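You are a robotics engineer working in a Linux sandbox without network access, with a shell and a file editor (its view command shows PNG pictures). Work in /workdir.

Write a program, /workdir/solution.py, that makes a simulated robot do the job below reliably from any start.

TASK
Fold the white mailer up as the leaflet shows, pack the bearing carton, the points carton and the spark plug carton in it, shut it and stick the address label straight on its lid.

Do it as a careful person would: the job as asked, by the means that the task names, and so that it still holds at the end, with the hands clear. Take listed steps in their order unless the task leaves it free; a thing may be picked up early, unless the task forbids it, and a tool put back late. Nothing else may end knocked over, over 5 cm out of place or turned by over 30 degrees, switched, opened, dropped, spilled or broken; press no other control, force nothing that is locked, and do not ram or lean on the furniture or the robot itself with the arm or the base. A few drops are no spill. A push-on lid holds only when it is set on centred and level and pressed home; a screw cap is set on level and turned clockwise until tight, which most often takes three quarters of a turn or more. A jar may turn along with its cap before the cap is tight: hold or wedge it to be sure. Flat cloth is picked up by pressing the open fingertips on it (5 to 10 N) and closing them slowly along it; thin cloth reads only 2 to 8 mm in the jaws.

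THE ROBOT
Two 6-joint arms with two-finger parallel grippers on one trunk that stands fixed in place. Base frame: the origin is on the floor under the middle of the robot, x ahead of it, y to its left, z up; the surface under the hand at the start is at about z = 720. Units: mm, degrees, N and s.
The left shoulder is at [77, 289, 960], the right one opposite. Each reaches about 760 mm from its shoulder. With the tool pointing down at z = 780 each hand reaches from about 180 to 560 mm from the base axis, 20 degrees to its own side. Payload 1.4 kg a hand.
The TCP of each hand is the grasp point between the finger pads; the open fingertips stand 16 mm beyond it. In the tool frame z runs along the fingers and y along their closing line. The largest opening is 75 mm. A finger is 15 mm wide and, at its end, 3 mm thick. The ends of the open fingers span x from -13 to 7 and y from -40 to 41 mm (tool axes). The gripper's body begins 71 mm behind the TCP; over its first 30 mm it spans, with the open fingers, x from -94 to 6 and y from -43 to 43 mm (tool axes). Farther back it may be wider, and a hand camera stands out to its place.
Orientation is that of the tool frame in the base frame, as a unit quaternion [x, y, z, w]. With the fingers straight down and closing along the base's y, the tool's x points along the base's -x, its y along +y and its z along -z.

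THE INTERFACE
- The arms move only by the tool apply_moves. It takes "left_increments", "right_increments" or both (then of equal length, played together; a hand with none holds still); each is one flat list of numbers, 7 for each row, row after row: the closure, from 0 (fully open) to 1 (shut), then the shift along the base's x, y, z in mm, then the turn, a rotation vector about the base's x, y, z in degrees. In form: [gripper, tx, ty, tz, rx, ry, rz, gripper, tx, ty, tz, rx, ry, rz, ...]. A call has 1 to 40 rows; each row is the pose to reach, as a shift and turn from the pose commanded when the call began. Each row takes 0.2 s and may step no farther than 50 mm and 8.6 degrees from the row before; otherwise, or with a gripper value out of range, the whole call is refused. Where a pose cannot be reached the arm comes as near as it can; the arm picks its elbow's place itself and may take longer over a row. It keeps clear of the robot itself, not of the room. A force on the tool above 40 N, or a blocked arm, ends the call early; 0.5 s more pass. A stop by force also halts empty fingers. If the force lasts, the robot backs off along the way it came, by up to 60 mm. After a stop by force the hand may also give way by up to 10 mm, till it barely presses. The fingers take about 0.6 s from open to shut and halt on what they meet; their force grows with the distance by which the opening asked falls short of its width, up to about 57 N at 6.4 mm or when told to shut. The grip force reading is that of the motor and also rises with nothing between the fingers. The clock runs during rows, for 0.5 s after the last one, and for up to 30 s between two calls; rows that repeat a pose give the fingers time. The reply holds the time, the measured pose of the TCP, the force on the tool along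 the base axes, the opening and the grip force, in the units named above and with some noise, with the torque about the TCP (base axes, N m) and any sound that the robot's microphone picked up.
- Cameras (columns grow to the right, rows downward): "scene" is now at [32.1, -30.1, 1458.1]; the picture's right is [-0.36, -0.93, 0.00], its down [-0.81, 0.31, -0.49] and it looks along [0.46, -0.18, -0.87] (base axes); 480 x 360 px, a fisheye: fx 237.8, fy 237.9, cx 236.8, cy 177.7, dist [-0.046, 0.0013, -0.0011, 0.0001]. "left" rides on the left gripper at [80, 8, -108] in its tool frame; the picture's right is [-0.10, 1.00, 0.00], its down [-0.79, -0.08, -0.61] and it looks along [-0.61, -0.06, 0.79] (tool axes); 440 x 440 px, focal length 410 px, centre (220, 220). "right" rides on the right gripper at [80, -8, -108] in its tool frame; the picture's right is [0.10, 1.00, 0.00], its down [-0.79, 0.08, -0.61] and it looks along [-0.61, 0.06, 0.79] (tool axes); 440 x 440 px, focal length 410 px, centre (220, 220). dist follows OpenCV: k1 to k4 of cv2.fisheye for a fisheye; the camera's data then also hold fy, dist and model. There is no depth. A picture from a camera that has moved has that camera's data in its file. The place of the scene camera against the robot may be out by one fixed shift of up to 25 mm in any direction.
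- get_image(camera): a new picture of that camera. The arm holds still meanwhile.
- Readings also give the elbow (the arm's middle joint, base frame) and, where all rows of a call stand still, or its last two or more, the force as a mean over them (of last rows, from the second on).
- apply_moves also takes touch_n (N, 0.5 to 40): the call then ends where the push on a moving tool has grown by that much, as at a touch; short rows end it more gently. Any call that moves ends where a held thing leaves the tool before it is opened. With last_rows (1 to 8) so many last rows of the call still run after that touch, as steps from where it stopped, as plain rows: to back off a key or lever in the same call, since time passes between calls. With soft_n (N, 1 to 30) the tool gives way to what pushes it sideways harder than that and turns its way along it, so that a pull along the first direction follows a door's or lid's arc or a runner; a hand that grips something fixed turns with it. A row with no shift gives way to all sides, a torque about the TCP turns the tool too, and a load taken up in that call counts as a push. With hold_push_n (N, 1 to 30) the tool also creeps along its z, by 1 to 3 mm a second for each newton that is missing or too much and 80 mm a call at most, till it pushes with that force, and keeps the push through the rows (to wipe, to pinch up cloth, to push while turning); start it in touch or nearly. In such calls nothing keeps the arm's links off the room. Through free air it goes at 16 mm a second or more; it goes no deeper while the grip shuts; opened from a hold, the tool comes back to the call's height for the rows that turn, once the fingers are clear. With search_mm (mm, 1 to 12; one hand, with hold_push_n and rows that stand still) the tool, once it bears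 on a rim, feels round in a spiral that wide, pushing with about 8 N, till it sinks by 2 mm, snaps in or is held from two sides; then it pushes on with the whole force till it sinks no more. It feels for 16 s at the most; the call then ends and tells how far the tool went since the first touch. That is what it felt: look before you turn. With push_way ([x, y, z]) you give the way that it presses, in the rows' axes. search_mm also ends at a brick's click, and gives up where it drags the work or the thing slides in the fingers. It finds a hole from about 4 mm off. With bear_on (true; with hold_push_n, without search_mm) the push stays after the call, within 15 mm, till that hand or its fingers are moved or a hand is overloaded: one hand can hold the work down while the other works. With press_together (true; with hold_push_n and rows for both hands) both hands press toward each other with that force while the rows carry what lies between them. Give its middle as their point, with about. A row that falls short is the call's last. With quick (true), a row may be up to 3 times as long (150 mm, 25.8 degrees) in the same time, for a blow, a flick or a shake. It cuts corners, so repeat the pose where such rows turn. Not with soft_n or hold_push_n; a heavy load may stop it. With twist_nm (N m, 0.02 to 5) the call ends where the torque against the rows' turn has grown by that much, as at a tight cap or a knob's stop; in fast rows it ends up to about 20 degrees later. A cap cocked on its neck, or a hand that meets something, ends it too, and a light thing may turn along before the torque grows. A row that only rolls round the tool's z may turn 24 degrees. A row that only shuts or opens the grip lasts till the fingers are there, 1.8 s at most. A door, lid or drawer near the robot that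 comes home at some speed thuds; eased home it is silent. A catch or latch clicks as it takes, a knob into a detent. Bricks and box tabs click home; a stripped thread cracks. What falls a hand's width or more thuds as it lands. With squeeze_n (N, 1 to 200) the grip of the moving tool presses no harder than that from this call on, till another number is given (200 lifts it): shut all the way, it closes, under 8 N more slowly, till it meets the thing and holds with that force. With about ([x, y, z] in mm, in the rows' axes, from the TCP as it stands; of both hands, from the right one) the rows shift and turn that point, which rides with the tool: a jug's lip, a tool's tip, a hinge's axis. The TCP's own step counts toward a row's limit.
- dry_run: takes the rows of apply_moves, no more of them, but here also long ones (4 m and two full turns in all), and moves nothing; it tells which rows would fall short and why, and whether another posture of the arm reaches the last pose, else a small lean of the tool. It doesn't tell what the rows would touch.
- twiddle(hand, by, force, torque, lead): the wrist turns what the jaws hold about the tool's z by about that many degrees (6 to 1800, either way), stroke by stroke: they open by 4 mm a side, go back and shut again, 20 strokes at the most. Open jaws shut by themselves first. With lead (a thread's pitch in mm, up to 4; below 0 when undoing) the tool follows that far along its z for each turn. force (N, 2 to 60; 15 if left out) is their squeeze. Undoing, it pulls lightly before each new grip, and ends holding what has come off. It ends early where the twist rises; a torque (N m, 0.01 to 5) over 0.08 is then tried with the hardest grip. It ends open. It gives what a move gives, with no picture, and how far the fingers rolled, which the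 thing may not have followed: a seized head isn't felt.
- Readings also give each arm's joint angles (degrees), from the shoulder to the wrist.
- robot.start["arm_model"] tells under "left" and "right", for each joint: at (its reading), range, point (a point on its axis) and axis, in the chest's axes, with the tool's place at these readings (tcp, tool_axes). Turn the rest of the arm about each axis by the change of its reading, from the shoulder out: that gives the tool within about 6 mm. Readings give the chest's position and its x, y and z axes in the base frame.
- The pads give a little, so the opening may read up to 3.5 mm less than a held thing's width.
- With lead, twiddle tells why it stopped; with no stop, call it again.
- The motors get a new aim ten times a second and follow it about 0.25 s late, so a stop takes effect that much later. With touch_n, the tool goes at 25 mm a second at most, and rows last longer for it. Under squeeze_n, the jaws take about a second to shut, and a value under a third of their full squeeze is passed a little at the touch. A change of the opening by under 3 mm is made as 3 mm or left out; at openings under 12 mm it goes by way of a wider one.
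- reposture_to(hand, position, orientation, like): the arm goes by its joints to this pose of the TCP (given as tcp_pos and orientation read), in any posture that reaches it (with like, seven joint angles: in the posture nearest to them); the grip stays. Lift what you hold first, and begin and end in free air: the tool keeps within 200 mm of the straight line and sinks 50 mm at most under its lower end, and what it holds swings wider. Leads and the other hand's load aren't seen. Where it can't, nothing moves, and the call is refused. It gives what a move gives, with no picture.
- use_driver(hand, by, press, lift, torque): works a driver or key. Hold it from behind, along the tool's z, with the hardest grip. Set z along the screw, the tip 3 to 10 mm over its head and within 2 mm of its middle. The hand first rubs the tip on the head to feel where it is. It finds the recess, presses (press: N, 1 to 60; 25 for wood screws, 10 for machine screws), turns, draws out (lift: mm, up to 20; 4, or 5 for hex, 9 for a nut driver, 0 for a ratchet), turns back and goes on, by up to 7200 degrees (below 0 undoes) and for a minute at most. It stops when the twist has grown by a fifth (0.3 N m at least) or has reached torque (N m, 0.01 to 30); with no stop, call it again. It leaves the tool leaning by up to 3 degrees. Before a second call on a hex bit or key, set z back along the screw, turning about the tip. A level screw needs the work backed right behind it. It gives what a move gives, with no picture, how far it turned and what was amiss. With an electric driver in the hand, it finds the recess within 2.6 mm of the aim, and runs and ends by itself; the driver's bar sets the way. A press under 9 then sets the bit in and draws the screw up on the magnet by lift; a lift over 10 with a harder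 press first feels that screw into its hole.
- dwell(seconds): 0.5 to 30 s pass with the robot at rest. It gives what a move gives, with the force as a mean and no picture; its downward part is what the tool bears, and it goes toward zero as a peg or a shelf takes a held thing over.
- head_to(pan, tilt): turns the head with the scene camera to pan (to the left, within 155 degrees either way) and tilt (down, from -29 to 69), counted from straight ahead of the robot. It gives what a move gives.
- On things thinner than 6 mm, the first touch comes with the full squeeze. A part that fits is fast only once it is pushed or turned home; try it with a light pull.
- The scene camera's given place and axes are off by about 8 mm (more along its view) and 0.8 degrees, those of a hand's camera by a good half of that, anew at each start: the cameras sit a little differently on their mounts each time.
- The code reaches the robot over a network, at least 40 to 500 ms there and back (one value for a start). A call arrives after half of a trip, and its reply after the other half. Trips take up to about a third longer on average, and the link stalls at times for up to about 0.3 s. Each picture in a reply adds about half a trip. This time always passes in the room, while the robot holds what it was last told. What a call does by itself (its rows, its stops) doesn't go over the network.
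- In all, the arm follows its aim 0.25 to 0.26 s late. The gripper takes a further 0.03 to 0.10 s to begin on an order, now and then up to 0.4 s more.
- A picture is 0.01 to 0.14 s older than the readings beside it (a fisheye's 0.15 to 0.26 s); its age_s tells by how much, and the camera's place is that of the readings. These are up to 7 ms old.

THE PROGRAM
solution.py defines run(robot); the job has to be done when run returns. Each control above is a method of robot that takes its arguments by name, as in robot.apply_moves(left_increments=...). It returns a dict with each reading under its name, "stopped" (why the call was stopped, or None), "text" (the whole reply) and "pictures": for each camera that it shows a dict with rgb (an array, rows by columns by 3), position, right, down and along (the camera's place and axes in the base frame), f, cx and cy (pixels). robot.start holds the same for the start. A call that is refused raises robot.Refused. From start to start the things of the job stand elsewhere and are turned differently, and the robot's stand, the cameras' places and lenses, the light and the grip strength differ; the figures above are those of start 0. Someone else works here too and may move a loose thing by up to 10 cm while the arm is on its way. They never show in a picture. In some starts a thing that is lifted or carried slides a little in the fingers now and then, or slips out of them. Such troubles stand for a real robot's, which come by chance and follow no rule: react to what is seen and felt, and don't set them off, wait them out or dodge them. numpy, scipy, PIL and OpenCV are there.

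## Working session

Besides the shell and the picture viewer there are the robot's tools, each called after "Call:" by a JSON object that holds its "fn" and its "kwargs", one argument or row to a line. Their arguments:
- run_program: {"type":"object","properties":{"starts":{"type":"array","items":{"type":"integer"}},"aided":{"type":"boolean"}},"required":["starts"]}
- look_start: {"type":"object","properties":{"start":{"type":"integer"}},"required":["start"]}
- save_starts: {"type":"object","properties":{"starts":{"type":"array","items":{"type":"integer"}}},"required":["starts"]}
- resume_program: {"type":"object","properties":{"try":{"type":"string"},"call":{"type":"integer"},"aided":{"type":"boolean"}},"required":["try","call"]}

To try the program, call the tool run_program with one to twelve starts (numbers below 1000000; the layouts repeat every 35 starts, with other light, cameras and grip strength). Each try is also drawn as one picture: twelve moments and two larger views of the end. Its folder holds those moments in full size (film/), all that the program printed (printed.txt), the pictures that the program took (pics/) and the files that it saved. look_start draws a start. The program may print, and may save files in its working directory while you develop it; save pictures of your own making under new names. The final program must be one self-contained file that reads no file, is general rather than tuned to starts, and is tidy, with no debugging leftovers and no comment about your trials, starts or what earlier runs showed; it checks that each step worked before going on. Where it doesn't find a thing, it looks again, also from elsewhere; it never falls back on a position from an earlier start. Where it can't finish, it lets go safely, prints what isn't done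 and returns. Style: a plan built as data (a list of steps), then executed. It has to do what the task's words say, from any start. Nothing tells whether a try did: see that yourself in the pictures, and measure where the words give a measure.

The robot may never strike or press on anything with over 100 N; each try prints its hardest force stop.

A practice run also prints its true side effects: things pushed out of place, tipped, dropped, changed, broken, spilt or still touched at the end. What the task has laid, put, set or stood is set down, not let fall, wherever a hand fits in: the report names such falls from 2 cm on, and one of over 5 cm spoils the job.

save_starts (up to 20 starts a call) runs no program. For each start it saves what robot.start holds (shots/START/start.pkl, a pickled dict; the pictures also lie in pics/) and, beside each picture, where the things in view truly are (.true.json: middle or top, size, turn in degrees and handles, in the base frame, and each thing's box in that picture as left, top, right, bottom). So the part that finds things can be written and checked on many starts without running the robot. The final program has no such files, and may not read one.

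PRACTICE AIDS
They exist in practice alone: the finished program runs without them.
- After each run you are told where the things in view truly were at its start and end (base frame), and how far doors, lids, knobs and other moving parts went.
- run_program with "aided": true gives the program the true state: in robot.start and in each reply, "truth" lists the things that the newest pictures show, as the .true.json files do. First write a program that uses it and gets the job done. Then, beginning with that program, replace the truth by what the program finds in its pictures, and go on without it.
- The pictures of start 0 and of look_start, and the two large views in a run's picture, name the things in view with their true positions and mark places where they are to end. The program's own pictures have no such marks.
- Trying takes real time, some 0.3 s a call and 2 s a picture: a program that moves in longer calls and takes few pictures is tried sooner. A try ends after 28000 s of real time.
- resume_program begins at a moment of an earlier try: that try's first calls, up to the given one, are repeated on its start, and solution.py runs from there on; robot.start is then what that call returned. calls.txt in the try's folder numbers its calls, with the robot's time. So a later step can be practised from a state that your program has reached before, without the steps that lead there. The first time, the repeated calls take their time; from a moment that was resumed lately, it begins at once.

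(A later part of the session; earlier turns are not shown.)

```bash
cd /workdir && cat src/f_fold.py
```

```text
# ---------------------------------------------------------------- folding

OUT, BACK = np.array([-1.0, 0, 0]), np.array([0, 1.0, 0])


def prise(job, arm, panel, reach, along, lean, camera, angle, squeeze, press):
    """Lifts a panel's edge off the table: one finger stands behind its crease, the other closes on its edge."""
    hinge, behind = crease(panel, {}), 9
    span = min(reach + behind + 10, OPEN + 4)

    def pose(a, span=None, height=0):
        chord = np.array([reach * cos(a) + behind, reach * sin(a) - CARD])
        return (hinge @ shift(-behind, along, CARD / 2 + height + 5 * abs(sin(lean)))
                @ ry(-np.degrees(np.arctan2(chord[1], chord[0])))
                @ tool(((span or np.linalg.norm(chord)) / 2, 0, 0), (0, sin(lean), -cos(lean)), (0, camera, 0)))

    def push(down, lift):
        standing = rotate(hinge, (0, (down - lift) * sin(lean / 3.5), -down))
        return np.r_[standing + lift * UP, np.cross(rotate(hinge, (-(reach + behind) / 2, 0, 0)), standing - lift * UP)]

    job.swing(arm, Way(pose(0, span, 80), span - 4))
    job.confirm()
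    job.move(arm, pose(0, span, 8))
    job.rig.settle(arm)
    job.move(arm, pose(0, span), Way(push=push(press / 1.6, -press / 5.5)), speed=25)
    job.move(arm, Way(pose(0, reach + behind + 3), reach + behind - 4), speed=25, squeeze_n=squeeze)
    job.rig.grip(arm, 0, squeeze)
    job.move(arm, *[Way(pose(a), push=push(press, 3)) for a in steps(0, angle, 6)], speed=25)
    job.rig.wait(8)
    #@ brief(job,'prised',arm,'','fW','Llidwing','LinW','LWtop','RinW','RWtop')
    job.move(arm, Way(push=push(8, 0)), speed=50)
    job.rig.grip(arm, span - 4)
    job.move(arm, SLACK, pose(angle * 0.75, span, 12), pose(angle / 3, span, 60), speed=50)
    job.stand_off(arm)


def prise_side(job, arm):
    prise(job, arm, "left inner", 59.2, 0, -20, 1, 44, squeeze=11, press=22)


def prise_front(job, arm):
    prise(job, arm, "front", 61, -45, 0, -1, 28, squeeze=11, press=26)


def prise_wing(job, arm):
    prise(job, arm, "left wing", 52.2, -186, -38, 1, 40, squeeze=8, press=18)


def hold_down(job, arm, point, width, lean, force=19):
    """Holds the mailer down at a point of its floor with a hand whose fingers run down along lean."""
    along = np.r_[lean, -np.sqrt(1 - np.dot(lean, lean))]
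    aside = -unit(np.r_[lean, 0])
    pose = lambda height, back=0: tool(np.r_[point, height] + back * aside, along, aside)
    job.swing(arm, Way(pose(100, 20), width))
    job.move(arm, pose(55), pose(14, -6))
    job.rig.settle(arm)
    job.move(arm, pose(5), Way(push=force * np.r_[0.4 * along[:2], -1]), speed=40)
    job.confirm()
    return lambda: job.move(arm, SLACK, pose(20, 3), pose(70, 40), pose(120, 55), shift(x=-210) @ pose(130, 55))


def hold_floor(job, arm, x):
    """Holds a mailer whose front and back walls stand down by its floor, with shut fingers."""
    pose = lambda height=0: shift(x, 0, 3 + height) @ heading(60, 57, 150)
    job.swing(arm, Way(pose(10) @ shift(z=-130), 0))
    job.confirm()
    job.move(arm, pose(10) @ shift(z=-130), pose(10))
    job.rig.settle(arm)
    job.move(arm, pose(), Way(push=(1, 1, -17)), speed=40)
    job.confirm()
    return lambda: job.move(arm, SLACK, pose(10), pose(10) @ shift(z=-130))


def fold_front(job, arm, top=155):
    hinge = crease("front", {})

    def fork(a, out=0, height=0):
        tilt = np.interp(a, (15, 70), (30, 14))
        along = unit((-sin(tilt), np.clip((a - 20) / 160, 0, 0.7), -cos(tilt)))
        point = apply(ry(-a), (61, -45, -1.4)) + 11 * along if a < 90 - tilt else apply(ry(-a), (50, -45, -1.4))
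        return hinge @ by_finger(tool(point + [out, 0, height], along, (0, -1, 0)), (1, 0, 0), 24)

    inward = lambda a, force: rotate(hinge @ ry(-a), force * UP)
    release = hold_down(job, job.other(arm), (-50, 55), OPEN, (sin(42), 0))
    job.swing(arm, Way(fork(11, 16, 60), 24))
    job.move(arm, fork(11, 16))
    job.rig.settle(arm)
    job.move(arm, fork(11), Way(fork(20), push=inward(20, 3.5)), speed=30)
    #@ job.assume=lambda s:{'front':20+s*(top-20)}; TOUCH.add('front')
    job.follow(arm, *[Way(fork(a), push=inward(a, np.interp(a, (20, 140), (3.5, 5.5)))) for a in (*steps(20, top, 10), top)], most=8)
    #@ brief(job,'front',arm,'left','fW')
    job.rig.wait(10)
    #@ job.assume=lambda s:{'front':top-s*(top-80)}
    job.move(arm, *[Way(fork(a), push=(0, 0, 0)) for a in steps(top, 80, 12)], speed=60)
    #@ job.assume={'front':93}
    job.move(arm, fork(80, height=70))
    job.angles["front"] = 93
    release()
    job.stand_off(*job.arms)


def fold_back(job, arm, top=155):
    """The back wall has no free edge, so it is raised by the lid's left wing."""
    helper = job.other(arm)
    #@ job.assume={'front':93}; TOUCH.update(['left wing','lid']); K=('fW','bW','lid','Llidwing')

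    def angles(a):
        return {"back": a, "left wing": np.interp(a, (0, 45, 90, 125), (28, 22, 10, -12)),
                "lid": np.interp(a, (0, 15, 45, 60, 138, 165), (0, 11, 11, 7, 7, -30))}

    def jaws(a, point, dip, skew, width):
        """The jaws round the wing, with the lower finger's tip at a point of the lid's frame."""
        lid = folded("lid", angles(a))
        along = rotate(lid, (cos(skew) * cos(dip), sin(skew), -cos(skew) * sin(dip)))
        normal = rotate(lid, (sin(dip), 0, cos(dip)))
        return by_finger(tool(apply(lid, point), along, np.cross(along, normal)), -normal, width - 3)

    def fork(a):
        x, y, z, dip, skew, width = (np.interp(a, (4, 15, 35, 56), values) for values in (
            (-92, -90, -90, -90), (198, 196, 190, 184), (-6, -4, -3, -2), (38, 32, 24, 22), (20, 15, 0, -22), (28, 22, 16, 14)))
        return Way(jaws(a, (x, y, z), dip, skew, width), width, rotate(rx(a), 2.8 * UP))

    pinch = lambda a, dip=None: jaws(a, (-90, 184, -1), angles(a)["left wing"] if dip is None else dip, -22, 3)

    def raised(a):
        radial = rotate(rx(a + 4), BACK)
        return Way(pinch(a), 0, rotate(rx(a + 4), 3.2 * UP) - np.interp(a, (56, 75, 95), (0, 2, 11)) * radial, loose=radial)

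    def lowered(a, share=1.0, dip=None):
        return Way(pinch(a, dip), 0, share * np.array([0, -0.8, -np.interp(a, (100, 138), (11, 7))]), loose=UP)

    release = hold_down(job, helper, (5, 0), OPEN, (0, sin(38)))
    #@ job.assume={'front':93,'left wing':14}
    entry = [jaws(0, (x, y, z), dip, 20, 30) for x, y, z, dip in (
        (-156, 184, 2.5, 50), (-134, 186, 2.5, 48), (-122, 188, 2.5, 46), (-114, 190, 3, 42), (-106, 193, 4, 40),
        (-99, 196, 5, 38), (-94, 198, 6, 38))]
    job.swing(arm, Way(shift(z=60) @ entry[0], 30))
    job.move(arm, shift(z=3) @ entry[0])
    job.rig.settle(arm)
    job.move(arm, *entry[:2], speed=30)
    #@ brief(job,'under',arm,'left',*K); job.assume=None
    job.follow(arm, *entry[2:], speed=40)
    #@ job.assume=lambda s:{'front':93,**angles(56*s)}
    job.follow(arm, *map(fork, [*steps(0, 16, 4), *steps(16, 56, 7)]), most=5)
    #@ job.assume={'front':93,**angles(56)}
    job.move(arm, Way(pinch(56), 8), speed=40)
    job.rig.grip(arm, 0, 30)
    arm.extra = np.zeros(3)
    #@ brief(job,'pinch',arm,'',*K); job.assume=lambda s:{'front':93,**angles(56+39*s)}
    job.follow(arm, *map(raised, steps(56, 95, 7)), most=2)
    #@ job.assume={'front':93,**angles(95)}
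    release()
    #@ job.assume=lambda s:{'front':93,**angles(95+43*s)}
    job.follow(arm, *map(lowered, steps(95, 138, 6.5)), most=2)
    #@ brief(job,'138',arm,'',*K); job.assume={'front':93,**angles(138)}

    def presser(a, force=0, height=0):
        point = apply(folded("back", {"back": a}), (-45, 61.5 + 46, -1 - height))
        return Way(tool(point, (sin(35), -0.15, -cos(35)), OUT), 0, force * unit((0, -0.5 * sin(a), -1)))

    job.angles.update(angles(138))
    job.swing(helper, Way(shift(-110, 0, 60) @ presser(138, height=40).tip, 0))
    job.move(helper, presser(138, height=25))
    job.move(helper, presser(138, 5), speed=40)
    #@ job.assume=lambda s:{'front':93,**angles(138+(top-138)*s)}; TOUCH.add('back')
    job.rig.follow(job.placed({arm: [Way(pinch(a), push=(0, 0, np.interp(a, (138, 155), (-4, 2)))) for a in steps(138, top, 5)],
                               helper: [presser(a, 11) for a in steps(138, top, 5)]}), most=6)
    job.rig.wait(10)
    #@ brief(job,'pressed',helper,'scene',*K); job.assume=lambda s:{'front':93,**angles(top+(138-top)*s)}
    job.rig.move(job.placed({arm: [lowered(138)], helper: [presser(138)]}), speed=40)
    #@ job.assume={'front':93,**angles(138)}
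    job.move(helper, presser(138, height=25), shift(-170, 0, 80) @ presser(138, height=25).tip)
    #@ job.assume=lambda s:{'front':93,**angles(138-48*s)}
    job.move(arm, lowered(125, 0.7, -8), lowered(110, 0.5, -4), lowered(100, 0.3, -2), lowered(92, 0.2, 0), speed=60)
    #@ brief(job,'returned',arm,'',*K); job.assume={'front':93,'back':92}
    job.move(arm, SLACK)
    job.rig.grip(arm, 26)
    job.draw_back(arm, 75, speed=60)
    job.angles.update(back=92, lid=0)
    job.stand_off(*job.arms)


STANDING = {"front": 90, "back": 90}


EAR_SWEEPS = {      # the ear's angle, and the fingers' heading as they push it
    "left back ear": ((-40, 5, 42, 75), (20, -5, 40, 75), (50, 10, 38, 90), (80, 28, 32, 102), (135, 48, 30, 118), (165, 58, 30, 132)),
    "left front ear": ((-65, 50, 65, 70), (-10, 60, 58, 70), (50, 32, 52, 45), (110, 2, 55, 15), (165, -28, 50, -28))}


def fold_ear(job, arm, name, first, top=165):
    """Sweeps an ear into the mailer with shut fingers."""
    def stick(a, back=0):
        point = apply(folded(name, {**STANDING, name: a}), (-141, 92 if "back" in name else -92, -5))
        return shift(*point) @ heading(*between(a, EAR_SWEEPS[name])) @ shift(z=-back)

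    #@ K=('LfE','LbE','RfE','RbE','bW','fW'); sd=arm.name; nm=name.replace('left',sd); TOUCH.add(nm); base=dict(job.assume)
    job.move(arm, Way(stick(first, 60), 0), stick(first))
    #@ job.assume=lambda s:{**base,nm:max(base[nm],first+s*(top-first))}
    job.follow(arm, *map(stick, steps(first, top, 15)), most=3)
    job.rig.wait(8)
    #@ brief(job,name[5:],arm,arm.name,*K); job.assume=lambda s:{**base,nm:max(95,top-s*(top-70))}
    job.move(arm, *[Way(stick(a), push=(0, 0, 0)) for a in steps(top, 70, 20)])
    #@ job.assume={**base,nm:95}
    job.move(arm, stick(70, 80))


def right_walls(job, arm):
    """Folding the ears pushes the front and back walls out; this pushes them upright again."""
    #@ K=('LfE','LbE','RfE','RbE','bW','fW','lid'); TOUCH.update(['front','back'])
    for sign, facing in ((-1, heading(20, 50, 45)), (1, heading(-3, 40, 52))):
        stick = lambda y, back=0: shift(-88, sign * y, 40) @ facing @ shift(z=-back)
        job.move(arm, stick(82, 90), stick(82))
        job.move(arm, stick(62), Way(push=(0, -sign * 1.5, 0)), speed=40)
        #@ brief(job,'nudged',arm,'',*K)
        job.move(arm, Way(stick(80), push=(0, 0, 0)), stick(80, 90))
    #@ brief(job,'walls',arm,'',*K)


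def fold_ears(job, arm):
    #@ job.assume=dict(job.angles)
    release = hold_floor(job, job.other(arm), -12)
    job.swing(arm, Way(shift(-220, 55, 140) @ heading(10, 45, 70), 0))
    fold_ear(job, arm, "left back ear", -38)
    fold_ear(job, arm, "left front ear", -65)
    job.angles.update({arm.name + " front ear": 92, arm.name + " back ear": 92})
    release()
    job.stand_off(*job.arms)


def fold_side(job, arm):
    """Raises the side wall at the arm's side, rolls it over the ears and clicks its tabs home."""
    def jaws(x, z, tilt, lean, width):
        """The inner finger's tip is at x and z; with a tilt, the outer finger's is lower."""
        T = tool((x, 0, z), (sin(tilt) * cos(lean), sin(lean), -cos(tilt) * cos(lean)), -BACK)
        return T @ shift(0, np.sign(T[:3, 1] @ OUT) * width / 2, 0)

    def pushing(outer, top, inner, reach, force, drag=0.0):
        panel = folded("left inner", {"left outer": outer, "left top": top, "left inner": inner})
        x, _, z = apply(panel, (-171 - reach, 0, -2))
        tilt, lean, width = between(outer, ((0, 45, 0, 0), (20, 42, 2, 0), (50, 35, 14, 20), (90, 25, 28, 52)))
        return Way(jaws(x, z, tilt, lean, width), width, rotate(panel, (-drag, 0, force)))

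    def astride(z, force):
        x, tilt = between(z, ((20, -90, 0), (26, -79, 5), (32, -70, 10), (40, -63, 16), (50, -59, 22), (70, -58, 25)))
        width = (x + 105) / cos(tilt)
        return Way(jaws(x, z, tilt, 28, width), width, (np.interp(z, (25, 55), (0, 3.5)), 0.25 * force, -force))

    def finger():
        return apply(inv(job.frame) @ arm.tip, [(0, -arm.opening / 2, 0), (0, arm.opening / 2, 0)])[:, ::2].dot(
            np.diag([arm.side, 1])).max(0)

    #@ K=[k.replace('L',arm.name[0].upper()) for k in ('LoutW','LWtop','LinW','bW','fW')]; sd=arm.name; TOUCH.update([sd+' inner',sd+' outer',sd+' top'])
    #@ A=lambda f,t,i:{k.replace('left',sd):v for k,v in {**STANDING,'left outer':f,'left top':t,'left inner':i,'left front ear':90,'left back ear':90}.items()}; job.assume=A(0,0,19)
    entry = lambda x, height=0: Way(jaws(x, 4 + height, 45, 0, 0), 0)
    first = job.angles.get(job.other(arm).name + " outer", 0) < 45
    release = hold_floor(job, job.other(arm), -40 if first else -14)
    if first:
        job.swing(arm, Way(shift(-130, -120, 120) @ heading(20, 50, 45), 0))
        right_walls(job, arm)
    job.swing(arm, entry(-245, 80))
    job.move(arm, entry(-245, 4))
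    job.rig.settle(arm)
    job.move(arm, entry(-213), speed=40)
    #@ job.assume=lambda s:A(90*s,5,25)
    job.follow(arm, *[pushing(a, 5, 25, np.interp(a, (40, 90), (32, 20)), 2.2) for a in (0, 5, *range(10, 91, 10))], most=4)
    #@ brief(job,'up',arm,'',*K); job.assume=A(90,15,32)
    job.move(arm, pushing(90, 5, 25, 14, 3))
    job.move(job.other(arm), Way(push=(6, 1, -18)))
    for force in np.arange(7, 18, 1.5):
        job.move(arm, pushing(90, 15, 32, 14, force, 1.5), speed=30)
        job.rig.wait()
        #@ print(force,finger(),end=' '); brief(job,'',arm,'',*K)
        if finger()[0] > -80 or globals().get("MOCK"):
            break
    else:
        raise Failed("the side wall's top crease doesn't give")
    #@ job.assume=None
    force, z = 5.0, 78.0
    for _ in range(25):
        job.move(arm, astride(z - 7, force), speed=40)
        job.rig.wait()
        sunk, z = z - finger()[1], finger()[1]
        force = np.clip(force + (6 - sunk) / 5, 3, 14)
        #@ print('%.1f'%force,finger(),end=' '); brief(job,'',arm,'',*K)
        if z < 28 or globals().get('MOCK') and _>6:
            break
    #@ brief(job,'rolled',arm,arm.name,*K)
    job.move(job.other(arm), Way(push=(1, 1, -17)))
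    job.rig.wait(6)
    job.move(arm, Way(jaws(-92, 27, 0, 26, 16), 22, (0, 0, 0)), speed=30)
    job.rig.heard = ""
    job.rig.grip(arm, 0)
    job.rig.grip(arm, 7)
    for force in (8, 14, 20, 24, 28):
        job.move(arm, Way(jaws(-92, 24, 0, 26, 16), push=(0, 0.25 * force, -force)), speed=40)
        job.rig.wait()
        #@ brief(job,'down%d'%force,arm,'',*K)
        if "click" in job.rig.heard:
            break
    job.move(arm, SLACK)
    job.rig.grip(arm, 30)
    job.draw_back(arm, 90)
    job.angles.update({arm.name + " outer": 90, arm.name + " top": 80, arm.name + " inner": 100})
    #@ job.assume=None
    release()
    job.stand_off(*job.arms)
```

```bash
cd /workdir && cat src/g_lid.py src/h_label.py src/k_plan.py
```

```text
# ---------------------------------------------------------------- the lid

TRAY = {**STANDING, **{side + part: angle for side in ("left ", "right ") for part, angle in (
    ("front ear", 90), ("back ear", 90), ("outer", 90), ("top", 80), ("inner", 100))}}


def hold_side(job, arm):
    """Holds the mailer by its side wall."""
    jaws = lambda height=0: shift(-99.5, -26, 44 + height) @ heading(90, 45, 180)
    job.swing(arm, Way(jaws(70), 40))
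    job.confirm()
    job.move(arm, jaws(70), jaws())
    job.rig.settle(arm)
    job.rig.grip(arm, 0)
    job.move(arm, Way(push=(0, 0, -12)))
    job.confirm()

    def release():
        job.move(arm, SLACK)
        job.rig.grip(arm, 40)
        job.move(arm, jaws(70))
    return release


def at_flap(panel, lid, angle, point, slant, camera, tilt=0):
    """Jaws either side of a flap's plane, at a point of its crease's frame; they point at the crease, but for slant."""
    return crease(panel, {**TRAY, "lid": lid}) @ ry(-angle) @ shift(*point) @ ry(-tilt) @ tool(
        (0, 0, 0), (-cos(slant), sin(slant), 0), (camera * sin(slant), camera * cos(slant), 0))


def turn_flap(job, arm, panel, along, slant, moment, lids):
    """Turns the tuck or a wing in between the fingers, while the lid goes through the given angles."""
    def turned(a, share):
        lid = np.interp(a, (0, 105), lids)
        tip, hinge = at_flap(panel, lid, a, (26, along, 0), slant, 1), crease(panel, {**TRAY, "lid": lid})
        force = 0 * UP if "wing" in panel else rotate(rx(lid), BACK) * (moment + 4 * (lids[0] - lid)) / 120
        torque = -hinge[:3, 1] * moment - np.cross(tip[:3, 3] - apply(hinge, (0, along, 0)), force)
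        return Way(tip, 0, share * np.r_[force, torque])

    #@ nm=panel.replace('left',arm.name); K=('lid','tuck','Llidwing','Rlidwing','fW','bW'); base={**job.assume}; job.assume=base; TOUCH.add(nm)
    start = at_flap(panel, 0, lids[0], (26, along, 0), slant, 1)
    job.swing(arm, Way(start @ shift(z=-80), 50))
    job.move(arm, start)
    job.rig.settle(arm)
    job.move(arm, Way(turned(0, 0).tip, 20), speed=60)
    job.rig.grip(arm, 0)
    #@ brief(job,'pinched',arm,arm.name,*K); job.assume=lambda s:{**base,nm:105*s,'lid':np.interp(s,(0,1),lids)}
    job.follow(arm, *[turned(a, min(1, a / 30)) for a in steps(0, 105, 10)], most=3)
    job.rig.wait(8)
    #@ brief(job,'turned',arm,'scene',*K); job.assume=lambda s:{**base,nm:105-40*s,'lid':np.interp(105-40*s,(0,105),lids)}
    job.move(arm, *[turned(a, (a - 65) / 40) for a in steps(105, 65, 10)])
    #@ job.assume=job.assume(1)
    job.rig.grip(arm, 24)
    job.draw_back(arm, 70)
    #@ brief(job,'let go',arm,'',*K)


def flatten_flap(job, arm, panel, along, slant, camera, force, lids, tilt):
    """Squeezes a flap that has been turned in flat against the lid, so that it keeps more than a right angle."""
    def astride(x, width=44):
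        lid = np.interp(x, (0, 50), lids[::-1])
        inward = -crease(panel, {**TRAY, "lid": lid})[:3, 0]
        return Way(at_flap(panel, lid, 0, (x, along, width / 2 - 5), slant, camera, tilt * (width - 14) / 30), width,
                   inward * force * np.interp(x, (-25, 0, 25, 35), (0.7, 1, 0.3, 0)))

    #@ nm=panel.replace('left',arm.name); K=('lid','tuck','Llidwing','Rlidwing','fW','bW'); base={**job.assume}; job.assume=base; TOUCH.add(nm)
    job.swing(arm, Way(astride(50).tip @ shift(z=-35), 44))
    job.move(arm, astride(50))
    job.rig.settle(arm)
    #@ brief(job,'before',arm,arm.name,*K); job.assume=lambda s:{**base,nm:65+60*s*s,'lid':np.interp(s,(0,.67),lids)}
    job.follow(arm, *map(astride, steps(50, -25, 7)), most=6)
    #@ brief(job,'astride',arm,arm.name,*K); job.assume=None
    job.move(arm, astride(-25, 14), speed=30)
    job.rig.grip(arm, 0)
    job.move(arm, SLACK)
    job.rig.wait(10)
    #@ brief(job,'flat',arm,arm.name,*K)
    job.move(arm, Way(astride(-20, 50).tip, 50), at_flap(panel, lids[1], 0, (50, along, 20), slant, camera, tilt), speed=50)
    #@ job.assume={**base,nm:103,'lid':lids[1]/2}; brief(job,'flap done',arm,'scene',*K)


def fold_wing(job, arm):
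    #@ job.assume={**job.angles}; TOUCH.update([a+b for a in ('left ','right ') for b in ('outer','inner','top','front ear')])
    release = hold_side(job, job.other(arm))
    turn_flap(job, arm, "left wing", -205, 33, 160, (0, 0))
    job.angles[arm.name + " wing"] = 65
    flatten_flap(job, arm, "left wing", -190, 35, -1, 4.5, (0, 0), 0)
    job.angles[arm.name + " wing"] = 103
    job.stand_off(arm)
    release()
    job.stand_off(job.other(arm))


def fold_tuck(job, arm):
    #@ job.assume={**job.angles}
    release = hold_side(job, job.other(arm))
    turn_flap(job, arm, "tuck", 65, -14, 280, (15, -28))
    job.angles["tuck"] = 58
    job.stand_off(arm)
    release()
    job.stand_off(job.other(arm))


def shut_lid(job, arm):
    """Brings the lid down with one finger on it, while the other keeps the tuck turned in."""
    def jaws(lid, point, tilt, slant, width, finger):
        T = at_flap("tuck", lid, 0, point, slant, 1, tilt)
        return T @ shift(0, -finger * np.sign(T[:3, 1] @ rotate(rx(lid), -BACK)) * width / 2, 0)

    def push(lid, along, onto):
        return rotate(crease("tuck", {**TRAY, "lid": lid}), (-along, 0, onto))

    def tucking(tuck):
        lid, tilt, slant, width, along, onto = between(tuck, (
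            (58, -5, 12, -48, 58, 0, 0), (62, 5, 5, -46, 58, 1.5, 0.4), (70, 13, 0, -42, 58, 3, 0.2), (82, 15, -10, -38, 58, 4.3, 0),
            (95, 14, -18, -35, 54, 5.5, -0.3), (113, 14, -26, -35, 48, 6.3, -0.8)))
        point = apply(ry(-tuck), (40, 20, -1.4))
        return Way(jaws(lid, point, tilt, slant, width, 1), width, push(lid, along, onto))

    def astride(lid, width):
        along, onto = between(lid, ((14, 6, 1), (25, 4.5, 2.4), (45, 2.5, 2.7), (70, 1.2, 3)))
        return Way(jaws(lid, (-0.86 * width, 20, -1.4), -26, -35, width, -1), 0, push(lid, along, onto))

    def pressing(lid, depth):
        return Way(jaws(lid, (-depth, 20, -1.4), np.interp(lid, (70, 76, 90), (-26, -40, -57)), -35, 66, -1), 66, push(lid, 0.5, 4))

    #@ K=('lid','tuck','Llidwing','Rlidwing','fW','bW'); base={**TRAY,'tuck':58,'left wing':104,'right wing':104}; job.assume={**base,'lid':-5}; TOUCH.update(['lid','front','tuck'])
    job.swing(arm, Way(shift(-50, 0, 25) @ tucking(58).tip, 58))
    job.confirm()
    job.move(arm, shift(z=14) @ tucking(58).tip)
    job.rig.settle(arm)
    #@ brief(job,'before',arm,arm.name,*K)
    for tuck in (58, 60, 62, 66, *steps(66, 113, 6), 113):
        #@ job.assume={**base,'lid':np.interp(tuck,(58,62,70),(-5,5,14)),'tuck':tuck}
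        job.follow(arm, tucking(tuck), most=3)
        #@ brief(job,'t%d'%tuck,arm,arm.name*int(tuck in(62,113)),*K)
    job.rig.grip(arm, 0, 11)
    job.rig.wait()
    width = arm.opening if not globals().get('MOCK') else 40
    #@ brief(job,'squeezed',arm,arm.name,*K)
    for lid in steps(14, 70, 5):
        #@ job.assume={**base,'lid':lid,'tuck':114}
        job.follow(arm, astride(lid, width), most=3)
        if gap(arm.tip, arm.wanted)[0] > 25:
            raise Failed('the lid jams')
        #@ brief(job,'a%d'%lid,arm,arm.name*int(lid>60),*K)
    job.move(arm, Way(jaws(70, (-0.86 * width, 20, -1.4), -26, -35, width, -1), width), speed=40, squeeze_n=200)
    for lid in (72, *steps(72, 90, 5)):
        #@ job.assume={**base,'lid':lid,'tuck':np.interp(lid,(70,90),(104,90))}
        job.follow(arm, pressing(lid, 0.86 * width), most=3)
        #@ brief(job,'p%d'%lid,arm,arm.name*int(lid<73),*K)
    for force in (6, 9, 12):
        job.move(arm, Way(push=(0, 0, -force)))
        #@ brief(job,'press',arm,'',*K)
    job.rig.wait(10)
    #@ brief(job,'home',arm,'',*K)
    job.move(arm, SLACK, shift(z=80) @ pressing(90, 0.86 * width).tip, speed=40)
    job.angles.update(lid=90, tuck=90)
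    job.stand_off(arm)


# ---------------------------------------------------------------- the label

PINCHED = 14.0                  # the length of the label's free end that is taken between the fingers
LID = 61.5                      # the height of the shut lid
PEEL = ((3, 12, 4), (8, 25, 10), (16, 38, 15), (20, 52, 15), (15, 70, 15), (0, 90, 10))      # ahead, up, more dip
LABEL_PLACE = (17, 0)


def at_label(dip, slant):
    """Jaws over and under a strip that runs along x and dips; they point along it, but for slant."""
    return ry(dip) @ tool((0, 0, 0), (cos(slant), sin(slant), 0), (0, -1, 0))


def laying(job, slant, angle, height=0):
    """The pose at which the label's far end lies on the lid and the rest of it rises at an angle."""
    free = LABEL[0] - PINCHED - 4
    far_end = job.frame @ shift(LABEL_PLACE[0], LABEL_PLACE[1] + LABEL[0] / 2, LID) @ rz(90)
    return far_end @ shift(-free * cos(angle), 0, free * sin(angle) + height) @ at_label(28, slant)


def peel_label(job, arm):
    """Takes the label by its free end and peels it off the feeder. Gives the slant of the fingers on it."""
    def path(label, dip, slant):
        pose = lambda x, z, more=0: label @ shift(PINCHED - LABEL[0] / 2 + x, 0, z) @ at_label(dip + more, slant)
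        return [pose(-42, 30), pose(-22, 3), pose(0, 0)] + [pose(*step) for step in PEEL]

    def merit(dip, slant):
        room = arm.room(*path(job.label, dip, slant), laying(job, slant, 5), laying(job, slant, 38, 30))
        return min(room, 5) - (dip - 30) / 8 - abs(slant - 5) / 20

    job.label = job.find(find_label, "label")
    dip, slant = max(product(range(30, 56, 5), range(-15, 56, 10)), key=lambda choice: merit(*choice))
    job.swing_to(arm, Way(path(job.label, dip, slant)[0], OPEN))
    job.rig.settle(arm)
    view = job.look(arm)
    light = np.minimum(view.light / 2.2, 1)
    seen = max((fit_place(view, light, label_faces, seek(view, [(light, label_faces)], shift(z=z) @ job.label, 14, (-4, 0, 4), 2.0), 6.0)
                for z in (-6, 0, 6)), key=lambda fit: fit[1])
    #@ print('   label',dip,slant,(seen[0]-job.label)[:3,3],round(yaw_of(seen[0])-yaw_of(job.label),1),round(seen[1],2))
    if seen[1] < 0.6:
        raise Moved("the label isn't where it was")
    _, before, grasp, *peel = path(seen[0], dip, slant)
    job.rig.move({arm: [Way(before, 26)]}, 60)
    job.rig.settle(arm)
    job.rig.move({arm: [grasp]}, 30)
    job.rig.settle(arm)
    #@ brief(job,'at label',arm,arm.name)
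    job.rig.grip(arm, 0)
    job.rig.wait(1)
    job.rig.move({arm: peel}, 30)
    #@ brief(job,'peeled',arm,arm.name)
    return slant


def stick_label(job, arm):
    """Lays the label on the lid from its far end on; the other hand presses it down."""
    helper = job.other(arm)
    dab = lambda y, height=0: shift(LABEL_PLACE[0], LABEL_PLACE[1] + y, LID + height) @ heading(-15, 58, 180)
    slant = peel_label(job, arm)
    job.locate()
    job.swing_to(arm, laying(job, slant, 38, 55))
    job.confirm()
    job.rig.move({arm: [laying(job, slant, 38, 55), laying(job, slant, 38, 12)]})
    job.rig.settle(arm, within=0.5)
    #@ brief(job,'above',arm,arm.name)
    for angle in (38, 30, 20, 10, 5):
        job.rig.move({arm: [laying(job, slant, angle)]}, 30)
        job.rig.settle(arm, tries=2)
    job.swing(helper, Way(shift(-135, 10, 25) @ dab(24), 0))
    job.move(helper, dab(24, 20), dab(24, 6))
    job.rig.settle(helper)
    job.move(helper, dab(24), Way(push=(0, 0, -7)), speed=30)
    #@ brief(job,'pressed',helper,helper.name)
    job.rig.grip(arm, 6)
    job.rig.move({arm: [shift(*rotate(job.frame, (0, -back, up))) @ laying(job, slant, 5) for back, up in ((15, 5), (35, 15))]}, 20)
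    job.rig.move({arm: [shift(z=50) @ arm.wanted]})
    job.stand_off(arm)
    for y in (36, 18, 0, -18, -36):
        for width in (0, 40):
            pose = lambda height: shift(LABEL_PLACE[0], LABEL_PLACE[1] + y, LID + height) @ heading(90, 80, 180)
            job.move(helper, SLACK, shift(z=14) @ inv(job.frame) @ helper.wanted)
            job.move(helper, Way(pose(14), width), pose(2), Way(push=(0, 0, -7)), speed=60)
    job.move(helper, SLACK, pose(60))
    job.stand_off(helper)


def label_is_on(job, arm):
    """Whether the label's print is seen on the lid, and lies straight."""
    job.swing(arm, Way(shift(-20, -10, LID + 80) @ heading(90, 105, 180), OPEN))
    view = job.look(arm)
    job.stand_off(arm)
    x, y = np.meshgrid(np.arange(-75, 75, 0.5), np.arange(-52, 52, 0.5))
    uv = view.project(apply(job.frame, np.stack([x, y, 0 * x + LID], -1)))
    light = sample(view.light, uv)
    ink = (light < 0.65 * np.median(light)) & (sample(view.free, uv) > 0.99)
    if ink.sum() < 400:
        return False
    lines = lambda a: np.square(np.histogram(y[ink] * cos(a) - x[ink] * sin(a), np.arange(-90, 90, 0.7))[0]).sum()
    skew = max(np.arange(-45, 45, 0.5), key=lines)
    #@ print('   ink',ink.sum(),skew,x[ink].mean(),y[ink].mean())
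    return abs(skew) < 8


# ---------------------------------------------------------------- the plan

class Step:
    """One step of the job: what to do, and how to tell that it worked.

    bends gives, for each crease that the step moves, its usual angle afterwards, and the least and most allowed.
    """

    def __init__(self, title, action, *arguments, bends=None, check=None, at=None, tries=3):
        self.title, self.action, self.arguments = title, action, arguments
        self.bends, self.check, self.at, self.tries = bends or {}, check, at, tries

    def do(self, job):
        if self.at:
            job.locate()
            bring(job, self.at)
        self.action(job, *self.arguments)
        job.angles.update({name: usual for name, (usual, *_) in self.bends.items()})
        if self.bends:
            job.locate(*self.bends)
        for name, (_, *limits) in self.bends.items():
            if limits and not limits[0] <= job.angles[name] <= limits[1]:
                raise Failed("the %s stands at %.0f degrees" % (name, job.angles[name]))
        if self.check and not self.check(job, *self.arguments):
            raise Failed("it isn't seen to be done")


def get_ready(job):
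    job.rig.call("head_to", **HEAD)
    job.calibrate(9)
    job.map_table()


def look_again(job):
    job.calibrate(7)
    job.map_table()


def side_steps(arm, station):
    side = arm.name
    return [Step("fold the %s ears in" % side, fold_ears, arm, at=station,
                 bends={side + " front ear": (92, 40, 160), side + " back ear": (92, 40, 160)}),
            Step("roll the %s wall over" % side, fold_side, arm, at=station,
                 bends={side + " outer": (90, 80, 100), side + " top": (80,), side + " inner": (100, 60, 160)})]


def make_plan(job):
    left, right = job.arms
    return [
        Step("find the things", get_ready),
        Step("lay the mailer ready", look_again, at=FLAT),
        Step("lift the right wall's edge", prise_side, right, at=FLAT, bends={"right inner": (19, 9, 50)}),
        Step("lift the left wall's edge", prise_side, left, at=FLAT, bends={"left inner": (19, 9, 50)}),
        Step("lift the front wall's edge", prise_front, left, at=FLAT, bends={"front": (11, 5, 50)}),
        Step("fold the front wall up", fold_front, left,
             bends={"front": (93, 75, 112), "left front ear": (-40,), "right front ear": (-40,)}),
        Step("lift the left wing's edge", prise_wing, left, bends={"left wing": (14, 6, 40)}),
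        Step("fold the back wall up", fold_back, left,
             bends={"back": (92, 75, 112), "lid": (0,), "left wing": (5,), "left back ear": (-14,), "right back ear": (-14,)}),
        *side_steps(left, LEFT_SIDE),
        *side_steps(right, RIGHT_SIDE),
        *[Step("pack the " + carton.name, pack, carton, at=SHUTTING, check=is_packed, tries=5) for carton in job.cartons],
        Step("fold the left wing in", fold_wing, left, at=SHUTTING, bends={"left wing": (103, 85, 160)}),
        Step("fold the right wing in", fold_wing, right, at=SHUTTING, bends={"right wing": (103, 85, 160)}),
        Step("fold the tuck in", fold_tuck, right, bends={"lid": (-5,), "tuck": (58, 35, 110)}),
        Step("shut the lid", shut_lid, right, bends={"lid": (90, 82, 100), "tuck": (90, 70, 160)}),
        Step("stick the label on", stick_label, right, check=label_is_on)]


def carry_out(job, step):
    for _ in range(step.tries):
        try:
            step.do(job)
            return True
        except (Failed, job.rig.robot.Refused) as trouble:
            print("Trouble as I tried to %s: %s." % (step.title, trouble))
            #@ if STRICT and not isinstance(trouble,Moved): return False
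            job.let_go()
    return False


def run(robot):
    job = Job(robot)
    plan = make_plan(job)
    for number, step in enumerate(plan):
        if not carry_out(job, step):
            print("Not done: " + "; ".join(step.title for step in plan[number:]) + ".")
            return
    job.park()
    print("The mailer is folded, packed, shut and labelled.")
```

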